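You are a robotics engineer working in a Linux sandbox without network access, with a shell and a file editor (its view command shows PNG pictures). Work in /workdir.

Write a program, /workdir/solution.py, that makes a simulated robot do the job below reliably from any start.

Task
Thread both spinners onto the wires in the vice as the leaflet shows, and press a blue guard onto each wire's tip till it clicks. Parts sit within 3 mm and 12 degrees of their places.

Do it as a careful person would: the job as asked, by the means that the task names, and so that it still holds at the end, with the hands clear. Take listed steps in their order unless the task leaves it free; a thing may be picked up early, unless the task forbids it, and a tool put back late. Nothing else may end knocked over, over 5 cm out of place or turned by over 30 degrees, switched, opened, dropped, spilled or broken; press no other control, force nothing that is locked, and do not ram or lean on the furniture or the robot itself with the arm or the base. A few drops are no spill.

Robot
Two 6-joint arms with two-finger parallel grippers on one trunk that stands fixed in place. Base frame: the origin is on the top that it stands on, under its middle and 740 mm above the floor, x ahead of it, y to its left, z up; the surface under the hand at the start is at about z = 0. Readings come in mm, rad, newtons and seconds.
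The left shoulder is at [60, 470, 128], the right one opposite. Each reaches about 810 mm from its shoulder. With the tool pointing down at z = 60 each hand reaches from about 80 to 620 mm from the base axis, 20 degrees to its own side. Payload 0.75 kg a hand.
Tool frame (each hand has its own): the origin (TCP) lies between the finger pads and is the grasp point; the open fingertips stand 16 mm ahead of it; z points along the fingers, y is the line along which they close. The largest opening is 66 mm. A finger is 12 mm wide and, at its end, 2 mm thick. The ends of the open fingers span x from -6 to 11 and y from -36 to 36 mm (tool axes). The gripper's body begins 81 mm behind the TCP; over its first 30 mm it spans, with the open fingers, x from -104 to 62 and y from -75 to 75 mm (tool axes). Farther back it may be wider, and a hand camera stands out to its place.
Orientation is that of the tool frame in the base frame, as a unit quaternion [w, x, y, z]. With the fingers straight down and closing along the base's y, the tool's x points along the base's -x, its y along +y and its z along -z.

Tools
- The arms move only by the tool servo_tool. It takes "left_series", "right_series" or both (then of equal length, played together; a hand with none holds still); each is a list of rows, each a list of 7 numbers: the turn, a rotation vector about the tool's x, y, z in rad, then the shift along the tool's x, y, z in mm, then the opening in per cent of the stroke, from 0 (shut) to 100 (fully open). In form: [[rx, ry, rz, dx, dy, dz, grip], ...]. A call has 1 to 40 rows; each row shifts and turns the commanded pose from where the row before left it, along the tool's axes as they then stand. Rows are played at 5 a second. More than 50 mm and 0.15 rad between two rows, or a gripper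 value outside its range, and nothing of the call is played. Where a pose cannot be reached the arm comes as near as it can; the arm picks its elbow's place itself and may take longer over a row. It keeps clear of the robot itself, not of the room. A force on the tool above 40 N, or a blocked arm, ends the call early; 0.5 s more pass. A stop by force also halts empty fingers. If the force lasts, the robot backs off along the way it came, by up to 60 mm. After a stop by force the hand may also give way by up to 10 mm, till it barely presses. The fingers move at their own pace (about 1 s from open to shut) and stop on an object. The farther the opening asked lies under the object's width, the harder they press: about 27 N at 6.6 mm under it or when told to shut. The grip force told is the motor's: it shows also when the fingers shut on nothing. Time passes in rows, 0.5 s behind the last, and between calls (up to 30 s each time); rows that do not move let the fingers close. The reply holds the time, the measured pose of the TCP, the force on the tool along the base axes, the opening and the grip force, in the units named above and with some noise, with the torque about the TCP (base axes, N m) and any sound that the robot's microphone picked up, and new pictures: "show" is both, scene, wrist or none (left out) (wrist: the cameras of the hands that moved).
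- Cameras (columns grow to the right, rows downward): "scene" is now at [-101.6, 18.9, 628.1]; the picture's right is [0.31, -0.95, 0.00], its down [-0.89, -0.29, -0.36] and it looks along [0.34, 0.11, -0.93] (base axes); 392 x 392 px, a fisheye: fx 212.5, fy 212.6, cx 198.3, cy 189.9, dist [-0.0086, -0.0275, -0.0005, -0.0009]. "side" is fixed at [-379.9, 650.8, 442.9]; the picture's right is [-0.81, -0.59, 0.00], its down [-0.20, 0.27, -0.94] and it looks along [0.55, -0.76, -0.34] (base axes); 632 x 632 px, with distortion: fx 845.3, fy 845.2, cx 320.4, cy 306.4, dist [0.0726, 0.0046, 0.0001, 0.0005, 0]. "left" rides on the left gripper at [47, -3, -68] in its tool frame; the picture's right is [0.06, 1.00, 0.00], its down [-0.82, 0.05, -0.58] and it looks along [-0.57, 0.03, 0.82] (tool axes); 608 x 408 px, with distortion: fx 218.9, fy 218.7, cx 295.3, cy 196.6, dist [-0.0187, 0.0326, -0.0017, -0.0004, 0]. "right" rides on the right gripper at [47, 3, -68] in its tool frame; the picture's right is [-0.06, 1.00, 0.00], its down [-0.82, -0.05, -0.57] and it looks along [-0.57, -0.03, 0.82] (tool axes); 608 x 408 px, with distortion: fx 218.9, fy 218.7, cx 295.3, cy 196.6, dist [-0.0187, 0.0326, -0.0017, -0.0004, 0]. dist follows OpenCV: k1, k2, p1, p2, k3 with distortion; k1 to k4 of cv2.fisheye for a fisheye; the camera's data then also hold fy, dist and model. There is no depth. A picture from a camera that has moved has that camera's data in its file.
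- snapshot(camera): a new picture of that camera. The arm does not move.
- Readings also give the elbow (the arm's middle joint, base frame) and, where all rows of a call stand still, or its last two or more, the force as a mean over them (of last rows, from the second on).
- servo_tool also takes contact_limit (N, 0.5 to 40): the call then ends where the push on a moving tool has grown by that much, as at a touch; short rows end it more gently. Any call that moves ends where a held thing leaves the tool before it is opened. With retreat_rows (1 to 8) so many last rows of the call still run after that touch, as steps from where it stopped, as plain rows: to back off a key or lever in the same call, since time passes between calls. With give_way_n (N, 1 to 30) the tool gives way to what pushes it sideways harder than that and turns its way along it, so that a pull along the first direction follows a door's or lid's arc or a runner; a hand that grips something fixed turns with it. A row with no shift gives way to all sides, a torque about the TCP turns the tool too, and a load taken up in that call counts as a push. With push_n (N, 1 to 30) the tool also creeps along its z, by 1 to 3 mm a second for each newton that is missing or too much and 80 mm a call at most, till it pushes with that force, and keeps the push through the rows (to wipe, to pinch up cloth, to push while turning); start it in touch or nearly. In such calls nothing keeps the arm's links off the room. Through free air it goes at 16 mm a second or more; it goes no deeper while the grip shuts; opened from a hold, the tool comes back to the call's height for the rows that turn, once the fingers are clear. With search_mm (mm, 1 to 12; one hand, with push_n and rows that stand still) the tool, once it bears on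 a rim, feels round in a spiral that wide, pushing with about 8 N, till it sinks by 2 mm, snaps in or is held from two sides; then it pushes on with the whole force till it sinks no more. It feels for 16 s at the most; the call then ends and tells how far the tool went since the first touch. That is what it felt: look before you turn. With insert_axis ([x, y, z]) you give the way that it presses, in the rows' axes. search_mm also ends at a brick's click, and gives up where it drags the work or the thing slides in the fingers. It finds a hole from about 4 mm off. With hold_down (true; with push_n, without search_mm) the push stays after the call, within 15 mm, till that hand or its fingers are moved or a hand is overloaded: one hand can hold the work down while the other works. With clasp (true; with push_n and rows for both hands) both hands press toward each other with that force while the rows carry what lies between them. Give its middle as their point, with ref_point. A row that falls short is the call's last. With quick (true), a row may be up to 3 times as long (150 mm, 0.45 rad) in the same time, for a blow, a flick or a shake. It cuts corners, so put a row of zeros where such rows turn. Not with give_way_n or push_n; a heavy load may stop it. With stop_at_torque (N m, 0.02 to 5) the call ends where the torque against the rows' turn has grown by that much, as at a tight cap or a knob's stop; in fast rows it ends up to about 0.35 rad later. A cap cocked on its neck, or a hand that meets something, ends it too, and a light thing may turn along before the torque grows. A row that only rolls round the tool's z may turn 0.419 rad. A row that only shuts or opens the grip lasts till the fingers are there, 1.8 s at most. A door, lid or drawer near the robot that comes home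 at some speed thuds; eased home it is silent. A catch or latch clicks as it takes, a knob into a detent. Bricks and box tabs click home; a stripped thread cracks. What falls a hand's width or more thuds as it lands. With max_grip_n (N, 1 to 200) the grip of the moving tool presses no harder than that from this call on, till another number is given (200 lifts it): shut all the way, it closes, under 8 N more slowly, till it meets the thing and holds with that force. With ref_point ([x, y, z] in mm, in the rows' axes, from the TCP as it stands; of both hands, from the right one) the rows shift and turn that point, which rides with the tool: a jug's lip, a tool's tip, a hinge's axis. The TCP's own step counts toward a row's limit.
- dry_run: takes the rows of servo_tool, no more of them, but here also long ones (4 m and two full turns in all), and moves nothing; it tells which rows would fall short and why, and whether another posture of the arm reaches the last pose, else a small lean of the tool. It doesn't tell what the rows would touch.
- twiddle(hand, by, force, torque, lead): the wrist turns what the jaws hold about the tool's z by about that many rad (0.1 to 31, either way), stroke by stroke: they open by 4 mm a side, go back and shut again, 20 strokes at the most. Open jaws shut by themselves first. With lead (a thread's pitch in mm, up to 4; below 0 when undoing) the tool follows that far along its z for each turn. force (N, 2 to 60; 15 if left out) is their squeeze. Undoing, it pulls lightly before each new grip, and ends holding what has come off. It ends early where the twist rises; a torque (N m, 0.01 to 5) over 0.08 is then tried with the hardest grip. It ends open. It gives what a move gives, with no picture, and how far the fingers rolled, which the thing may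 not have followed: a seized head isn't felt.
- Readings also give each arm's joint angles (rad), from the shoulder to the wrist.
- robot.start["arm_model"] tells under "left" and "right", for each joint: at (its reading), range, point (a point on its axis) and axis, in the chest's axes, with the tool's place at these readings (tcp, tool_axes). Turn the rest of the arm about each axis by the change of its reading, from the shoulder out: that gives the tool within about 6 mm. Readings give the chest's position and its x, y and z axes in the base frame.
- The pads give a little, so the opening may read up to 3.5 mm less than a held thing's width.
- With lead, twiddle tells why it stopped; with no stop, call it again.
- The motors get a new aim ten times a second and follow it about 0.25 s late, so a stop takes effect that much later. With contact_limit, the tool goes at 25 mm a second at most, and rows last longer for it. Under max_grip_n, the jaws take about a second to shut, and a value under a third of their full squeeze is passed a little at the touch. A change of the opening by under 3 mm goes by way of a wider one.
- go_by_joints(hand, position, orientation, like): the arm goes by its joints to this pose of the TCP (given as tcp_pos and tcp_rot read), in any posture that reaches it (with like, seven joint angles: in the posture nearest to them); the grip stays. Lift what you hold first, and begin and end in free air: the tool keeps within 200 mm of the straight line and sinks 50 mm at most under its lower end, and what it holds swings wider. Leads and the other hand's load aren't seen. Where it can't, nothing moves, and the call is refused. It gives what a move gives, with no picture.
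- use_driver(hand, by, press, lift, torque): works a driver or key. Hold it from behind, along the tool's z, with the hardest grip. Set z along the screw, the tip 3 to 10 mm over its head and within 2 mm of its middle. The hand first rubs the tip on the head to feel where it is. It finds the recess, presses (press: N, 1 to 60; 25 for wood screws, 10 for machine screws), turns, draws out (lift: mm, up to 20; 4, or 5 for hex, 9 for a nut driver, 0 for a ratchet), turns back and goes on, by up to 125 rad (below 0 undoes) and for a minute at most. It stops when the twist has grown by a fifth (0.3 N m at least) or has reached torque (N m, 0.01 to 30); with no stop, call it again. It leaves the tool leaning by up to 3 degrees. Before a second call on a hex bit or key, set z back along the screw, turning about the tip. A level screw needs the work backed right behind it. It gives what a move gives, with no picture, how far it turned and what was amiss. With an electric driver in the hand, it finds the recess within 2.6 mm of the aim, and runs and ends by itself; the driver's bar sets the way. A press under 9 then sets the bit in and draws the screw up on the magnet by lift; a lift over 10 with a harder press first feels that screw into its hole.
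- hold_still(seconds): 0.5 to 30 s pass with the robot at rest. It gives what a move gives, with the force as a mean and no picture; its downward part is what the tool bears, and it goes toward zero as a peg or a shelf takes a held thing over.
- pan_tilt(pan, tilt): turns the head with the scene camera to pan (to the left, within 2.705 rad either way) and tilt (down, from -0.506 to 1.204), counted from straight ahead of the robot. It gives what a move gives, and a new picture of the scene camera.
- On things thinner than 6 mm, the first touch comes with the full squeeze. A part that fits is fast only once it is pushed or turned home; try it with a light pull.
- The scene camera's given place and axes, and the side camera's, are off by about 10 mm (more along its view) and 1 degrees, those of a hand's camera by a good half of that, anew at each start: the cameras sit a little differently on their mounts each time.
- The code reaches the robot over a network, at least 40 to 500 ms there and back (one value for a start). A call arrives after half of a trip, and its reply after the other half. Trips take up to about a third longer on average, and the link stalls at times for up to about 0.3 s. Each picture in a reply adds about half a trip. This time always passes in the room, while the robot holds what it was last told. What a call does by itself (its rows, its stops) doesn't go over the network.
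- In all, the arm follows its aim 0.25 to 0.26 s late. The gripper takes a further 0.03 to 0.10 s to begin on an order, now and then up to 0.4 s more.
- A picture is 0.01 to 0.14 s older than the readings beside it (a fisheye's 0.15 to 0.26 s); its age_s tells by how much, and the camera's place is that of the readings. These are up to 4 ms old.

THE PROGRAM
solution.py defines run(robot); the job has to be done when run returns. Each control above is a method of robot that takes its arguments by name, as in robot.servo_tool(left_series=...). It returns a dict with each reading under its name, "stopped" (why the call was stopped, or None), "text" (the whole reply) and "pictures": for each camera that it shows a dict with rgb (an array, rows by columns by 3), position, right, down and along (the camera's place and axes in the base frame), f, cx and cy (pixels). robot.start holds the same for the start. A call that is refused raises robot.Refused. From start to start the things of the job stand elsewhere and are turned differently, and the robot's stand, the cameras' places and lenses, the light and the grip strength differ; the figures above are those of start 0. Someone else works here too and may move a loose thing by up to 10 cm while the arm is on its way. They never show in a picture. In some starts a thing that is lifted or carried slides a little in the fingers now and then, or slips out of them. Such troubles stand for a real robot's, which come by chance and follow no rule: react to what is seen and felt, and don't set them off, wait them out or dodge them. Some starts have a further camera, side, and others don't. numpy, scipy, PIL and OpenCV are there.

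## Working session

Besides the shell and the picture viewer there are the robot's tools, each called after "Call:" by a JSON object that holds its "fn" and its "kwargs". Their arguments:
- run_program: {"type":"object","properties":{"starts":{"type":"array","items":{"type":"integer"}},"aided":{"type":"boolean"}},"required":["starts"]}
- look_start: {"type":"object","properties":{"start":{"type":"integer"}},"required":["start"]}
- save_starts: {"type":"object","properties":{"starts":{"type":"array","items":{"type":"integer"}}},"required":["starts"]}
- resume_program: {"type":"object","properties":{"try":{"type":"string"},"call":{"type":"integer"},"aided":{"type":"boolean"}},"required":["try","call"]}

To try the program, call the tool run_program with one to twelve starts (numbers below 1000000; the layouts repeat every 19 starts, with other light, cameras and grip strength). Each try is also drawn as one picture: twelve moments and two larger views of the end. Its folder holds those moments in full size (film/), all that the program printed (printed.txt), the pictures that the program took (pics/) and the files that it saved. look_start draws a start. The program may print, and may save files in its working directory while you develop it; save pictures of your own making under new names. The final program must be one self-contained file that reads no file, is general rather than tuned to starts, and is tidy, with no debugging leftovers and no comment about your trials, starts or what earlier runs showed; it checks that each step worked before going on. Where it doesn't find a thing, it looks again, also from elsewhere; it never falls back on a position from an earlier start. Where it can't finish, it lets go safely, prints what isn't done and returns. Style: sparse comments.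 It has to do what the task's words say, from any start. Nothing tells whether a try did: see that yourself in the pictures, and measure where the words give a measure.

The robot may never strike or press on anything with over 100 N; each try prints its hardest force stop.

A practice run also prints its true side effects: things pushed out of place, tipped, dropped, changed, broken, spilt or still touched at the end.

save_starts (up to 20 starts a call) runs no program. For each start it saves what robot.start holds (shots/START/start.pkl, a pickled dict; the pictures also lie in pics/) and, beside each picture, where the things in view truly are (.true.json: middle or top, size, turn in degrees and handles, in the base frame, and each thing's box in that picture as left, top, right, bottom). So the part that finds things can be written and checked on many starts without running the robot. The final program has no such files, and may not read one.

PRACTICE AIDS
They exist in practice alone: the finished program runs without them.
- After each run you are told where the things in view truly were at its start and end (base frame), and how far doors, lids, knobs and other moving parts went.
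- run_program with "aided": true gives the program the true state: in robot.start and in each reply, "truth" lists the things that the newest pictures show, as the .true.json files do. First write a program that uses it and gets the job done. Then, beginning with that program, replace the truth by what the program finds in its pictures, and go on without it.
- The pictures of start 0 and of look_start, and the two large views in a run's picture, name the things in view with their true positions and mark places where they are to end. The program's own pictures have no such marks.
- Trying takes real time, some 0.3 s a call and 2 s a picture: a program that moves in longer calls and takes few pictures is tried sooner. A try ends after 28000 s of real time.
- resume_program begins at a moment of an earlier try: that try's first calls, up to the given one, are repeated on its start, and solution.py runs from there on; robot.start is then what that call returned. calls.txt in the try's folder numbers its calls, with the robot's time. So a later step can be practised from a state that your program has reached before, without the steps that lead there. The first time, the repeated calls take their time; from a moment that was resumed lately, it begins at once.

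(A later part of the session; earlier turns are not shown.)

```bash
cd /workdir && wc -l src/*.py dev/*.py && cat dev/build.sh
```

```text
    49 src/a_geom.py
   150 src/b_view.py
   100 src/c_arm.py
   107 src/d_kit.py
   141 src/e_parts.py
    64 src/f_room.py
   242 src/g_hand.py
    65 src/h_survey.py
    89 src/i_find.py
   105 src/j_plan.py
   285 src/k_job.py
    18 dev/arm0.py
    61 dev/base.py
    36 dev/cal1.py
    35 dev/cal2.py
    32 dev/cal3.py
    28 dev/cal4.py
    45 dev/cam.py
    75 dev/collect.py
    23 dev/crops.py
     7 dev/crops2.py
    11 dev/ds.py
    18 dev/e1.py
    33 dev/e2.py
    32 dev/e3.py
    28 dev/e4.py
    20 dev/ebase.py
    17 dev/fake.py
    52 dev/fing.py
    12 dev/fr.py
    22 dev/h.py
    26 dev/leaf.py
    26 dev/logs.py
    14 dev/mont.py
    22 dev/rv.py
    62 dev/shape.py
    34 dev/spy.py
    18 dev/surv.py
    23 dev/sv.py
    12 dev/t1.py
    16 dev/t2.py
    20 dev/tf.py
     7 dev/tmp.py
    25 dev/tp.py
    11 dev/x1.py
    47 dev/x2.py
  2365 total
#!/bin/bash
# build.sh [extra dev files...]: solution.py = src/* + extras
cd /workdir; cat src/*.py "$@" > solution.py; python3 -m py_compile solution.py
```

```bash
cd /workdir && cat src/k_job.py
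```

```text
def turned(R, spread):
    """Covariance of a pose whose spreads are given along the axes R."""
    both = np.kron(np.eye(2), R)
    return both @ np.diag(np.square(spread)) @ both.T


def across(vector, up=EZ):
    return np.linalg.norm(vector - (vector @ up) * up)


class Job:
    def __init__(self, robot):
        self.robot, self.rng = robot, np.random.default_rng(0)
        self.steps = [[Part(name) for name in step] for step in LEAFLET]
        self.parts = [part for step in self.steps for part in step]
        self.room, self.hands = None, []

    def prepare(self):
        """Find the kit, calibrate both hands on it and take stock of the parts."""
        for pan, tilt in ((0, 1.15), (-0.3, 1.0), (0.3, 1.0), (0, 0.85)):
            base = find_kit(self.robot.pan_tilt(pan=pan, tilt=tilt)['pictures']['scene'])
            if base is not None:
                break
        else:
            raise Trouble('the board with the vice is not in sight')
        self.room = Room(base, self.parts)
        self.hands = [Hand(self.robot, name, self.room) for name in ('right', 'left')]
        self.hands[0].other, self.hands[1].other = self.hands[::-1]
        for hand in self.hands:
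            hand.park()
        for hand in self.hands:
            calibrate(hand)
        bases = [nudge(hand.root, hand.errors[:6]) @ frame(p=-hand.shoulder) for hand in self.hands]
        self.room.base = nudge(bases[0], gap(bases[1], bases[0]) / 2)
        views = self.look_over(np.array([20, 0, 0]), [200, 385], 18)
        leaflet = find_leaflet(views)
        if leaflet is not None:
            self.room.leaflet = leaflet - [2, 0]
        self.identify(views)

    def look_over(self, middle, extent, most):
        u, v = np.mgrid[-1:1:17j, -1:1:33j].reshape(2, -1)
        points = np.array([[*p, floor_at(p) + 8] for p in middle[:2] + np.c_[u, v] * extent])
        points = points[(points[:, 0] > -250) & (points[:, 0] < 225) & (abs(points[:, 1]) < 450)]
        for hand in self.hands:
            hand.opening = OPEN
        return survey(self.hands, points, self.rng, most)

    def identify(self, views):
        find_parts(views, self.room, [part for part in self.parts if part.T is None])
        note('found', [(p.name, None if p.T is None else p.T[:3, 3].round()) for p in self.parts if p.T is None or p.views[0] in views])

    def search(self, part):
        """Look for a part where it was last, then farther afield."""
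        for middle, extent, most in ((part.last_seen, [120, 120], 6), (np.zeros(3), [230, 440], 22)):
            self.identify(self.look_over(middle, extent, most))
            if part.T is not None:
                return
        raise Trouble('the %s is nowhere to be seen' % part.name)

    def lose(self, part, reason):
        part.T, part.grip, part.on_peg = None, None, False
        raise Trouble('the %s %s' % (part.name, reason))

    def recheck(self, part, view, loose):
        """The place of a resting part as this picture has it."""
        T, share, _ = part.fit([view], part.T, [loose, loose, 0.3, 0.01, 0.01, 0.02], (10, 6, 4, 3))
        note('recheck', part.name, share, gap(T, part.T), int(view.matched))
        if share < 0.28:
            self.lose(part, 'is no longer where it was')
        return T

    def inspect(self, hand, part, view):
        """Make sure how a loose part rests, from close pictures."""
        shape, before, views = part.shape, part.T, [view]
        for _ in range(0 if part.upright(before) and part.kind != 'bead' else 2):
            q = hand.vantage(before[:3, 3], 0.6, 150, [v.eye for v in views])
            if q is not None:
                hand.opening = OPEN
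                views.append(hand.travel(q, show=True))
        self.recheck(part, views[-1], 2)
        headings = [np.arctan2(before[1, 0], before[0, 0])] if shape.wings else np.arange(6) * np.pi / 6
        starts = [before] + [shape.resting(R, before[:3, 3]) for R in shape.attitudes(headings)]
        part.T, share = part.rest((views + part.views)[:4], starts, (8, 4, 3, 3), 2)
        part.views, part.inspected = views + part.views, True
        note('inspect', part.name, share, gap(part.T, before))

    def pick(self, part, wire):
        """Take the part in the way that suits the wire; gives the hand that holds it."""
        for _ in range(2):
            hand, grasp = choose(self.hands, part, wire)
            if hand is None:
                raise Trouble('the %s cannot be taken as it lies' % part.name)
            note('PICK', part.name, hand.name, 'lean', np.degrees(np.arctan2(grasp.choice[1][2, 0], -grasp.choice[1][2, 2])), 'cost', grasp.cost, grasp.opening, grasp.short)
            if not hand.other.parked():
                hand.other.park()
            hand.opening = grasp.opening
            view = hand.travel(hand.reachable(grasp.at(grasp.hover + 40)), show=True)
            before, seen = part.T, self.recheck(part, view, 2)
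            if part.on_peg or part.inspected:
                break
            self.inspect(hand, part, view)
            if part.upright(before) and part.upright(part.T) and before[2, 2] * part.T[2, 2] > 0 and hand.opening < OPEN:
                part.T = before
                break
        for _ in range(3):
            part.T = seen
            grasp = Grasp(part, *grasp.choice)
            hand.approach(view.slack @ grasp.at(grasp.hover), grasp.up, min(1.2, (grasp.opening - grasp.width) / 9))
            view = hand.snap()
            seen = self.recheck(part, view, 1.5)
            miss = (seen - part.T + grasp.tool - view.tool)[:3, 3]
            if across(miss, grasp.up) < 1.8:
                break
        hand.glide((miss @ grasp.up) * grasp.up, wait=1)
        note('down', miss, gap(inverse(view.slack) @ hand.pose(), grasp.tool))
        hand.grip(0)
        note('shut', hand.width, grasp.width, gap(inverse(view.slack) @ hand.pose(), grasp.tool))
        if not -4 < hand.width - grasp.width < 2:
            hand.grip(grasp.opening)
            self.lose(part, 'was not caught by the fingers')
        middle = carry(inverse(hand.pose()) @ view.slack, seen[:3, 3])
        part.grip = part.taken = frame(grasp.grip[:3, :3], middle * [1, 0, 1])
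        part.T, part.on_peg, part.inspected, hand.load = None, False, False, part
        hand.glide(grasp.up * 14, 3)
        hand.glide(grasp.up * (grasp.hover + 16), 10)
        return hand

    def measure(self, part, view):
        """The held part's pose in the kit's frame, from the holder's picture."""
        view.hidden[:] = 0
        axes, expected = view.tool[:3, :3], view.tool @ part.taken
        T, share, _ = part.fit([view], expected, turned(axes, [0.6, 0.3, 0.6, 0.02, 0.04, 0.02]), (4, 4, 3))
        note('held', part.name, share, gap(inverse(view.tool) @ T, part.taken), int(view.matched))
        slid = []
        for shift in (0 * EZ, -3 * EZ, -6 * EZ, 3 * axes[:, 0], -3 * axes[:, 0]):
            slid.append(part.fit([view], expected, turned(axes, [3, 0.4, 3, 0.03, 0.2, 0.03]), (8, 4, 4, 3), frame(p=shift) @ expected))
        moved, better, _ = max(slid, key=lambda found: found[1])
        note('  wide', better, gap(inverse(view.tool) @ moved, part.taken))
        if better > share + 0.1:
            T, part.taken = moved, inverse(view.tool) @ moved
            note('SLID')
        part.grip = inverse(view.tool) @ T
        return T

    def sink(self, hand, part, distance, step):
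        reply = hand.glide(-distance * EZ, step, show=True)
        note('  force', reply[hand.name + '_wrist_force'])
        return self.measure(part, hand.look(reply['pictures'][hand.name]))

    def enter(self, hand, part, wire):
        """Bring the held part's hole over the tip and a little way onto the wire; gives its pose and how low it may go."""
        half, tip = part.shape.half, wire.tip[2]
        ways = thread_ways(hand, part, part.grip, hand.width, wire)
        if not ways:
            raise Trouble('the %s cannot reach the wire as it is held' % part.name)
        _, R, low = ways[0]
        view = hand.travel(hand.reachable(wire.at(tip + half + 35, R) @ inverse(part.grip)), show=True)
        self.measure(part, view)
        for _ in range(5):
            hand.approach(view.slack @ wire.at(tip + half + 5, R) @ inverse(part.grip), EZ, 0.6)
            view = hand.snap()
            miss = carry(self.measure(part, view), -half * EZ) - wire.tip
            note('over tip', miss)
            if across(miss) < 0.9:
                break
        T = self.sink(hand, part, miss[2] + 6, 2)
        miss = carry(T, -half * EZ) - wire.tip
        note('entered', miss)
        if miss[2] > -2 and across(miss) < 2:
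            T = self.sink(hand, part, 4, 2)
            miss = carry(T, -half * EZ) - wire.tip
            note('entered again', miss)
        if miss[2] > -2 or across(miss) > 2.5:
            raise Trouble('the %s missed the wire' % part.name)
        return T, low

    def press(self, hand, part, wire):
        for _ in range(14):
            reply = hand.glide(-3 * EZ, 1.5)
            note('PRESS', hand.pose(hand.goal)[:3, 3] - hand.pose()[:3, 3], carry(hand.pose(), part.grip[:3, 3]) - wire.tip, reply[hand.name + '_wrist_force'], hand.width)
            if 'click' in reply['text']:
                return
            if reply[hand.name + '_wrist_force'][2] > 30:
                break
        note('NO CLICK')

    def thread(self, hand, part, wire):
        T, low = self.enter(hand, part, wire)
        if part.kind == 'guard':
            self.press(hand, part, wire)
        else:
            for _ in range(2):
                if T[2, 3] - low > 2.5:
                    T = self.sink(hand, part, T[2, 3] - low, 5)
                    note('low', T[:3, 3] - wire.at(low)[:3, 3])
            if across(T[:3, 3] - wire.tip) > 3:
                raise Trouble('the %s is beside the wire' % part.name)
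        hand.grip(min(hand.width + 14, OPEN))
        hand.load, part.grip, part.last_seen = None, None, wire.tip
        part.T = wire.at(wire.tip[2] - 4 if part.kind == 'guard' else wire.top() + part.shape.half, rot(EZ * np.arctan2(T[1, 0], T[0, 0])))
        hand.rise(wire.tip[2] + 45)
        self.confirm(hand, part, wire)
        wire.stack.append(part)

    def confirm(self, hand, part, wire):
        q = hand.vantage(part.T[:3, 3], 0.7, 165)
        if q is not None:
            hand.opening = OPEN
            view = hand.travel(q, show=True)
            T, share, _ = part.fit([view], part.T, [0.7, 0.7, 3, 0.05, 0.05, 0.2], (8, 4, 3))
            note('on wire', part.name, share, T[:3, 3] - wire.tip, gap(T, part.T), np.degrees(np.arctan2(T[1, 0], T[0, 0])), part.takes(part.tint([view], T)))

    def set_down(self, hand, part):
        """Lay the held part on a free patch, upright if the grip allows it."""
        shape, options = part.shape, []
        held = (hand.pose() @ part.grip)[:3, :3]
        for u, v in np.mgrid[-140:150:18, -280:281:20].reshape(2, -1).T:
            patch = np.array([[u + a, v + b, 0.0] for a in (-30, 0, 30) for b in (-30, 0, 30)])
            if len({floor_at(p) for p in patch}) == 1 and floor_at(patch[4]) < VICE_TOP:
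                room = self.room.distance(patch + (floor_at(patch[4]) + 12) * EZ).min()
                options.append((np.hypot(u - 55, v) / 200 + ramp(room, 12, 0) * 3 + self.rng.uniform(0, 0.3), patch[4]))
        for _, place in sorted(options, key=lambda option: option[0])[:12]:
            for R in ([np.eye(3)] if part.grip[2, 2] < -0.75 else []) + [part.lay]:
                for yaw in self.rng.permutation(12) * np.pi / 6:
                    T = shape.resting(rot(EZ * yaw) @ R, place)
                    tools = [frame(p=height * EZ) @ T @ inverse(part.grip) for height in (1.5, 14, 32, 50)]
                    postures = [hand.posture(tool) for tool in tools]
                    if all(q is not None for q in postures) and np.all(
                            hand.clearance(postures, hand.width + 12, alone=True) > [0, 8, 10, 12]):
                        view = hand.travel(postures[3], show=True)
                        hand.approach(view.slack @ tools[1], EZ, 2)
                        hand.glide(-13 * EZ, 3, wait=1)
                        hand.grip(min(hand.width + 12, OPEN))
                        hand.load, part.grip, part.T, part.views, part.last_seen = None, None, T, [], T[:3, 3]
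                        return hand.rise(70)
        raise Trouble('there is no free place for the %s' % part.name)

    def recover(self):
        """After a trouble: note what has left the fingers, and lift the hands clear."""
        for hand in self.hands:
            place = hand.pose()[:3, 3]
            if not hand.in_step:
                hand.play([], wait=3)
            if hand.load and hand.width < 3:
                hand.load.grip, hand.load.last_seen, hand.load = None, place, None
                hand.grip(30)
            near_wire = min(across(place - wire.tip) for wire in self.room.wires) < 40
            hand.rise(245 if near_wire else 75)

    def fit_on(self, part, wire):
        misses = 0
        for _ in range(10):
            try:
                hand = next((hand for hand in self.hands if hand.load is part), None)
                if hand and misses >= 2:
                    misses = 0
                    self.set_down(hand, part)
                    continue
                if hand is None:
                    if part.T is None:
                        self.search(part)
                    if choose(self.hands, part, wire)[0] is None:
                        part.lay = part.T[:3, :3]
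                        self.set_down(self.pick(part, None), part)
                        continue
                    part.lay = part.T[:3, :3]
                    hand, misses = self.pick(part, wire), 0
                misses += 1
                return self.thread(hand, part, wire)
            except Trouble as trouble:
                print('Trying again:', trouble)
                note('TROUBLE', trouble)
                self.recover()
        raise Trouble('the %s could not be put on the %s wire' % (part.name, wire.name))

    def work(self):
        self.prepare()
        for step in self.steps:
            for part, wire in zip(step, self.room.wires):
                self.fit_on(part, wire)
        for hand in self.hands:
            hand.park()
```

```bash
cd /workdir && cat src/a_geom.py src/b_view.py src/c_arm.py src/d_kit.py
```

```text
"""Thread two fishing spinners on the wires of the vice and cap them with the blue guards."""
import cv2
import numpy as np
from scipy.ndimage import median_filter
from scipy.spatial.transform import Rotation

EX, EY, EZ = np.eye(3)
DEG = np.pi / 180


def rot(v):
    return cv2.Rodrigues(np.asarray(v, float))[0]


def rotvec(R):
    return Rotation.from_matrix(R).as_rotvec()


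def unit(v):
    v = np.asarray(v, float)
    return v / (np.linalg.norm(v, axis=-1, keepdims=True) + 1e-12)


def frame(R=np.eye(3), p=(0, 0, 0)):
    T = np.eye(4)
    T[:3, :3], T[:3, 3] = R, p
    return T


def inverse(T):
    return frame(T[:3, :3].T, -T[:3, :3].T @ T[:3, 3])


def carry(T, points):
    return np.asarray(points, float) @ T[:3, :3].T + T[:3, 3]


def nudge(T, d):
    """T shifted by d[:3] and turned about its own origin by d[3:], both in the outer axes."""
    return frame(rot(d[3:6]) @ T[:3, :3], T[:3, 3] + d[:3])


def gap(A, B):
    return np.r_[A[:3, 3] - B[:3, 3], rotvec(A[:3, :3] @ B[:3, :3].T)]


def tool_axes(heading, lean):
    """Tool pointing down with its camera toward `heading`; a positive lean lifts the camera's side."""
    return rot(EZ * heading) @ rot(-EY * lean) @ np.diag([1.0, -1.0, -1.0])


class View:
    """A picture with its lens and the camera's pose T in the kit's frame."""

    def __init__(self, picture, T):
        self.rgb = cv2.GaussianBlur(np.asarray(picture['rgb'], np.float32), (0, 0), 0.5)
        self.size = np.array(self.rgb.shape[1::-1])
        self.f = np.array([picture['f'], picture.get('fy', picture['f'])])
        self.c = np.array([picture['cx'], picture['cy']])
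        self.dist = np.array(picture.get('dist', np.zeros(5)), float)
        self.fisheye = picture.get('model') == 'fisheye'
        self.T = T
        self.hidden = np.zeros(self.rgb.shape[:2], np.uint8)

    @property
    def eye(self):
        return self.T[:3, 3]

    def local(self, points):
        return (np.asarray(points, float) - self.eye) @ self.T[:3, :3]

    def project(self, points):
        P, k = self.local(points), self.dist
        if self.fisheye:
            r = np.hypot(P[..., 0], P[..., 1]) + 1e-9
            a = np.arctan2(r, P[..., 2])
            return P[..., :2] * (a * np.polyval([*k[3::-1], 1], a * a) / r)[..., None] * self.f + self.c
        z = np.maximum(P[..., 2], np.hypot(P[..., 0], P[..., 1]) / 2.5 + 1e-6)
        x, y = P[..., 0] / z, P[..., 1] / z
        r2 = x * x + y * y
        g = 1 + r2 * (k[0] + r2 * (k[1] + r2 * k[4]))
        return np.stack([x * g + 2 * k[2] * x * y + k[3] * (r2 + 2 * x * x),
                         y * g + 2 * k[3] * x * y + k[2] * (r2 + 2 * y * y)], -1) * self.f + self.c

    def rays(self, pixels):
        K = np.array([[self.f[0], 0, self.c[0]], [0, self.f[1], self.c[1]], [0, 0, 1]])
        uv = np.asarray(pixels, float).reshape(-1, 1, 2)
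        if self.fisheye:
            n = cv2.fisheye.undistortPoints(uv, K, self.dist)
        else:
            n = cv2.undistortPointsIter(uv, K, self.dist, None, None, (cv2.TERM_CRITERIA_COUNT, 20, 0))
        return unit(np.c_[n[:, 0], np.ones(len(n))]) @ self.T[:3, :3].T

    def on_level(self, pixels, z):
        d = self.rays(pixels)
        return self.eye + d * ((z - self.eye[2]) / np.minimum(d[:, 2], -1e-3))[:, None]

    def shows(self, pixels, margin=3):
        uv = np.asarray(pixels)
        i = np.clip(np.round(uv), 0, self.size - 1).astype(int)
        return np.all((uv >= margin) & (uv <= self.size - 1 - margin), -1) & (self.hidden[i[..., 1], i[..., 0]] == 0)

    def hull(self, vertices):
        """Indices of the vertices that make up the outline of a convex body, clockwise in the picture."""
        P = self.local(vertices)
        return cv2.convexHull((P[:, :2] / np.maximum(P[:, 2:], 1)).astype(np.float32), returnPoints=False)[:, 0]

    def paint(self, mask, vertices, margin=0):
        ring = vertices[self.hull(vertices)]
        ring = np.linspace(ring, np.roll(ring, -1, 0), 6, endpoint=False, axis=1).reshape(-1, 3)
        polygon = [np.round(self.project(ring) * 16).astype(np.int32)]
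        cv2.fillPoly(mask, polygon, 1, shift=4)
        if margin:
            cv2.polylines(mask, polygon, True, 1, 2 * margin, shift=4)
        return mask


def sample(image, pixels):
    uv = np.asarray(pixels, np.float32)
    flat = uv.reshape(-1, uv.shape[-2], 2) if uv.ndim > 2 else uv[None]
    out = cv2.remap(image, flat, None, cv2.INTER_LINEAR, borderMode=cv2.BORDER_REPLICATE)
    return out.reshape(uv.shape[:-1] + image.shape[2:])


def camera_frame(picture):
    axes = np.array([picture['right'], picture['down'], picture['along']], float).T
    return frame(Rotation.from_matrix(axes).as_matrix(), picture['position'])


def ramp(x, low, high):
    return np.clip((x - low) / (high - low), 0, 1)


def outline(view, vertices, spacing=2.0):
    """Points and tangents along the outline of a convex body."""
    ring = vertices[view.hull(vertices)]
    ring = np.vstack([ring, ring[:1]])
    along = np.r_[0, np.cumsum(np.linalg.norm(np.diff(view.project(ring), axis=0), axis=1) + 1e-6)]
    at = np.linspace(0, along[-1], int(np.clip(along[-1] / spacing, 8, 300)), endpoint=False)
    i = np.searchsorted(along, at, 'right') - 1
    side = ring[i + 1] - ring[i]
    return ring[i] + side * ((at - along[i]) / (along[i + 1] - along[i]))[:, None], unit(side)


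def line(a, b, spacing):
    count = int(np.linalg.norm(np.subtract(b, a)) / spacing) + 1
    points = np.linspace(a, b, 2 * count + 1)[1::2]
    return points, np.tile(unit(np.subtract(b, a)), (count, 1))


class Edges:
    """Steps in a picture across outline points (inside on the tangent's right), rated by cue(inner, outer)."""

    def __init__(self, view, points, tangents, cue, reach, weight=1.0):
        uv = view.project(points)
        seen = view.shows(uv)
        self.points, uv = points[seen], uv[seen]
        self.count, self.weight, self.uv = len(uv), weight, uv
        if not self.count:
            return
        along = unit(view.project(self.points + 0.05 * tangents[seen]) - uv)
        self.normal = along[:, ::-1] * [1, -1]
        self.slope = np.einsum('nij,nj->ni', view.project(self.points[:, None] + 0.05 * np.eye(3)) - uv[:, None],
                               self.normal) / 0.05
        steps = np.arange(-reach - 2, reach + 2.1, 0.5)
        across = uv[:, None] + steps[:, None] * self.normal[:, None]
        colour = sum(sample(view.rgb, across + k * along[:, None]) for k in (-0.8, 0, 0.8)) / 3
        rise = np.linalg.norm(colour[:, 2:] - colour[:, :-2], axis=-1)[:, 2:-2]
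        before, here, after = rise[:, :-2], rise[:, 1:-1], rise[:, 2:]
        peak = (here > before) & (here >= after) & view.shows(across[:, 4:-4], 2)
        self.offset = steps[4:-4] + 0.25 * (before - after) / np.minimum(before + after - 2 * here, -1e-6) * peak
        inner, outer = np.log(colour[:, :-8] + 12), np.log(colour[:, 8:] + 12)
        sharp = here / (np.linalg.norm(colour[:, 4:-4], axis=-1) + 40)
        self.strength = peak * ramp(sharp, 0.015, 0.09) * cue(inner, outer)
        best = np.argsort(-self.strength, axis=1)[:, :6]
        self.offset, self.strength = (np.take_along_axis(a, best, 1) for a in (self.offset, self.strength))

    def motion(self, centre):
        """Change of the offsets when the points shift, and turn about the centre."""
        return np.hstack([self.slope, np.cross(self.points - centre, self.slope)])


def settle(groups, rates, start, stiffness, widths):
    """Step that lays the outlines on their edges, against a prior that is `start` away; also its information and fit."""
    J = np.vstack(rates)
    offset, strength = np.vstack([g.offset for g in groups]), np.vstack([g.strength for g in groups])
    weight = np.concatenate([np.full(g.count, g.weight) for g in groups])
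    step = np.zeros(J.shape[1])
    for width in widths:
        near = strength * np.exp(-0.5 * ((offset - (J @ step)[:, None]) / width) ** 2)
        total = near.sum(1)
        w = weight * total / (total + 0.15) / (1.5 * width) ** 2
        information = J.T @ (J * w[:, None])
        step = np.linalg.solve(information + stiffness, J.T @ (w * (near * offset).sum(1) / (total + 1e-9)) + stiffness @ start)
    return step, information, near.max(1)


def narrowing(reach):
    return np.geomspace(max(reach / 2, 0.8), max(reach / 8, 0.7), 7)


UPPER, FOREARM, HAND = np.array([59.55, 0, 300]), 300, 200
LOW = np.array([-2.6, -1.2, 0.4, -2.9, 0.25, -2.97])
HIGH = np.array([2.6, 1.17, 2.9, 2.9, 2.13, 2.97])
FRICTION = np.array([4.5, 12, 11, 4.5, 4.5, 6]) / 1000
OPEN, FINGERTIP, PINCH = 66.0, 15.2, np.array([3.2, 0, 11.5])


def spin(axis, angle):
    c, s = np.cos(angle), np.sin(angle)
    i, j = (axis + 1) % 3, (axis + 2) % 3
    R = np.zeros(np.shape(angle) + (3, 3))
    R[..., axis, axis], R[..., i, i], R[..., j, j], R[..., j, i], R[..., i, j] = 1, c, c, s, -s
    return R


def links(q):
    """Axes of the six links and the places of elbow, wrist and TCP from the shoulder, for one posture or many."""
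    axes = [spin(2, q[..., 0])]
    for j, axis in enumerate((1, 1, 2, 1, 2), 1):
        axes.append(axes[-1] @ spin(axis, q[..., j]))
    elbow = axes[1] @ UPPER
    wrist = elbow + FOREARM * axes[2][..., 2]
    return axes, elbow, wrist, wrist + HAND * axes[5][..., 2]


def forward(q):
    axes, _, _, tcp = links(q)
    return frame(axes[5], tcp)


def jacobian(q):
    axes, elbow, wrist, tcp = links(q)
    turn = np.array([R[:, axis] for R, axis in zip(axes, (2, 1, 1, 2, 1, 2))])
    lever = tcp - np.array([0 * tcp, 0 * tcp, elbow, wrist, wrist, wrist])
    return np.vstack([np.cross(turn, lever).T, turn.T])


def backward(T):
    """The elbow-up posture for a pose of the TCP from the shoulder; None if it is out of reach."""
    w = T[:3, 3] - HAND * T[:3, 2]
    reach, upper, crank = np.linalg.norm(w), np.linalg.norm(UPPER), np.arctan2(UPPER[0], UPPER[2])
    if not 100 < reach < upper + FOREARM - 1:
        return None
    pan = np.arctan2(w[1], w[0])
    lift = np.arctan2(np.hypot(*w[:2]), w[2]) - np.arccos((upper ** 2 + reach ** 2 - FOREARM ** 2) / (2 * upper * reach))
    bend = np.pi - np.arccos((upper ** 2 + FOREARM ** 2 - reach ** 2) / (2 * upper * FOREARM))
    R = (spin(2, pan) @ spin(1, lift + bend)).T @ T[:3, :3]
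    return np.array([pan, lift - crank, bend + crank, np.arctan2(R[1, 2], R[0, 2]),
                     np.arccos(np.clip(R[2, 2], -1, 1)), np.arctan2(R[2, 1], -R[2, 0])])


def hand_balls(opening):
    """Spheres (x, y, z, radius) that cover the gripper, in its tool frame."""
    balls = [[0, 0, -92, 22], [-8, 0, -118, 38], [-50, 0, -118, 22], [-85, 0, -113, 32], [52, 0, -80, 17],
             [30, 0, -110, 25], [0, 0, -160, 40], [0, 0, -200, 42]]
    for side in (-1, 1):
        balls += [[0, side * y, -90, 21] for y in (30, 62)]
        balls += [[x, side * (opening / 2 + y), z, r] for x, y, z, r in (
            (0, 1.3, 13.2, 2), (3.3, 1.3, 13.2, 2), (6.6, 1.3, 13.2, 2), (-0.5, 3, 7, 4), (6.5, 3, 7, 4),
            (-2.5, 5, -1, 5.5), (7, 5, -1, 5.5), (-5, 8, -12, 8), (7, 8, -12, 8), (0, 14, -30, 19),
            (0, 22, -50, 27), (0, 22, -72, 24))]
    return np.array(balls, float)


def stride(postures, pace=1.0):
    """Postures along straight lines in joint space, no farther apart than a row may go."""
    out = [postures[0]]
    for a, b in zip(postures, postures[1:]):
        axes, _, _, tcp = links(np.linspace(a, b, 9))
        turn = np.linalg.norm(np.diff(axes[5], axis=0), axis=(1, 2)).max() / np.sqrt(2)
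        need = 8 * max(np.linalg.norm(np.diff(tcp, axis=0), axis=1).max() / 44, turn / 0.135)
        out += list(np.linspace(a, b, int(max(need, np.abs(b - a).max() / 0.16) / pace) + 2)[1:])
    return np.array(out)


def finger(side, opening):
    """Corners of a finger's tapering end, and of the block at its root."""
    tip = np.array([[8.3, 0, 0], [-1.6, 0, 0], [-1.6, 1.7, 0], [8.3, 1.7, 0]]) + FINGERTIP * EZ
    taper = np.array([[0.2, 0.1, -1], [-0.36, 0.1, -1], [-0.36, 0.44, -1], [0.2, 0.44, -1]])
    root = [(x, y, z) for x in (-26, 20) for y, z in ((4, -33), (36, -38), (4, -62), (50, -62))]
    return [(np.array(p) + [0, opening / 2, 0]) * [1, side, 1] for p in (np.vstack([tip, tip + 62 * taper]), root)]


def fit_mount(view, mount):
    """The camera's pose on the gripper, from the outline of the open fingers."""
    sides = []
    for side in (-1, 1):
        c = finger(side, OPEN)[0]
        for a, b in ((c[3] + (c[7] - c[3]) * 0.5, c[3]), (c[0], c[1]), (c[1], c[1] + (c[5] - c[1]) * 0.5)):
            points, tangents = line(a + unit(b - a), b - unit(b - a), 0.8)
            sides.append((points, -side * tangents))
    view.T = mount
    for reach in (40, 30, 16, 8, 4, 3):
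        edges = Edges(view, *map(np.vstack, zip(*sides)), dark_to_light, reach)
        step, _, fit = settle([edges], [-edges.motion(view.eye)], gap(mount, view.T),
                              np.diag(np.array([4, 4, 4, 0.004, 0.004, 0.004]) ** -2.0), narrowing(reach))
        view.T = nudge(view.T, step)
    return view.T, fit.mean()


BOARD, BOARD_TOP = np.array([104.6, 309.7]), 9
VICE, VICE_TOP = np.array([[-84.6, -84.5], [-15.6, 84.5]]), 37.4
PEGS = np.array([(u, v) for u in (-29, 23, 75) for v in (-140, 140, 200)]
                + [(-29, -200), (23, -200), (23, -260), (75, -225), (23, 260), (75, 260)], float)
BEAD_Z, COLLET_TOP = 22, 67


def lathe(profile, count=24):
    """Vertices of a body turned about z from (radius, height) pairs."""
    a = np.arange(count) * 2 * np.pi / count
    return np.vstack([np.c_[r * np.cos(a), r * np.sin(a), np.full(count, z)] for r, z in profile])


BEAD = lathe([(np.sqrt(6.35 ** 2 - z * z), z) for z in np.linspace(-5, 5, 9)])
COLLAR = lathe([(12, 39.5), (12, 45)], 32)
WIRES = {'long': np.array([-50, 50, 193.0]), 'short': np.array([-50, -50, 173.3])}


def warmth(c):
    return c[..., 0] - c[..., 2]


def any_step(inner, outer):
    return ramp(np.linalg.norm(inner - outer, axis=-1), 0.08, 0.35)


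def wood_to_bench(inner, outer):
    return ramp(warmth(inner) - warmth(outer), 0.1, 0.3) * ramp(outer[..., 2] - inner[..., 2], -0.3, -0.1)


def top_to_side(inner, outer):
    return ramp(inner[..., 0] - outer[..., 0], 0.1, 0.3) * ramp(warmth(inner), 0.35, 0.55)


def vice_to_wood(inner, outer):
    return ramp(outer[..., 0] - inner[..., 0], 0.3, 0.6) * ramp(warmth(outer) - warmth(inner), 0.0, 0.2)


def dark_to_light(inner, outer):
    return ramp((outer - inner).mean(-1), 0.15, 0.5) * ramp(inner.mean(-1), 4.7, 4.3)


def tinted(channel):
    def cue(inner, outer):
        step = inner - outer
        return ramp(step[..., channel] - step.mean(-1), 0.04, 0.15)
    return cue


def top_sides(view, low, high, z):
    """The four top edges of a box, each with whether the side below it faces the camera."""
    corners = np.array([[low[0], low[1], z], [low[0], high[1], z], [high[0], high[1], z], [high[0], low[1], z]], float)
    for a, b in zip(corners, np.roll(corners, -1, 0)):
        yield a, b, np.cross(EZ, b - a) @ (view.eye - a) > 0


def landmarks(view, reach, beads):
    groups = []
    for a, b, facing in top_sides(view, -BOARD, BOARD, BOARD_TOP):
        groups.append(Edges(view, *line(a, b, 4), top_to_side if facing else wood_to_bench, reach, 0.5 if facing else 1))
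    for a, b, facing in top_sides(view, *VICE, VICE_TOP):
        if not facing:
            groups.append(Edges(view, *line(a + 4 * unit(b - a), b - 4 * unit(b - a), 3), vice_to_wood, reach))
        elif reach > 8:
            groups.append(Edges(view, *line(a - 28 * EZ, b - 28 * EZ, 3), vice_to_wood, reach))
    for channel, tip in enumerate(WIRES.values()):
        groups.append(Edges(view, *outline(view, COLLAR + tip * [1, 1, 0]), tinted(channel), reach))
    if reach < 8:
        groups += [Edges(view, *outline(view, BEAD + place), any_step, reach) for place in beads]
    return [g for g in groups if g.count]


def locate(view, stiffness, reaches, beads=()):
    """Correct the camera's pose by the kit's edges; gives the information gained and the number of matches."""
    guess, information, matched = view.T, np.zeros((6, 6)), 0
    for reach in reaches:
        groups = landmarks(view, reach, beads)
        if groups:
            step, information, fit = settle(groups, [-g.motion(view.eye) for g in groups], gap(guess, view.T),
                                            stiffness, narrowing(reach))
            view.T, matched = nudge(view.T, step), fit.sum()
    return information, matched


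def find_kit(picture):
    """The robot's base frame as seen from the kit, by the head camera; None if the board doesn't show."""
    view, cell, best, found = View(picture, camera_frame(picture)), 5, 0.4, None
    u, v = np.mgrid[-150:151:cell, -355:356:cell]
    pattern = np.where((abs(u) < BOARD[0]) & (abs(v) < BOARD[1]), 1, -1).astype(np.float32)
    pattern[(u > VICE[0, 0]) & (u < VICE[1, 0]) & (abs(v) < VICE[1, 1])] = -1.5
    u, v = np.mgrid[-330:331:cell, -600:601:cell]
    for yaw in np.arange(-24, 25, 2) * DEG:
        trial = frame(rot(EZ * yaw), [280, 0, 0])
        colour = np.log(sample(view.rgb, view.project(carry(trial, np.dstack([u, v, 0 * u + BOARD_TOP])))) + 12)
        match = cv2.matchTemplate(warmth(colour) + 0.5 * colour[..., 0], pattern, cv2.TM_CCOEFF_NORMED)
        _, score, _, (j, i) = cv2.minMaxLoc(match)
        if score > best:
            best, found = score, trial @ frame(p=[u[i, j] + 150, v[i, j] + 355, 0])
    if found is None:
        return None
    head = view.T
    view.T = inverse(found) @ head
    locate(view, np.diag(np.array([12, 12, 12, 0.02, 0.02, 0.03]) ** -2.0), (10, 5, 3))
    kit = head @ inverse(view.T)
    return inverse(frame(rot(EZ * rotvec(kit[:3, :3])[2]), kit[:3, 3] * [1, 1, 0]))
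```

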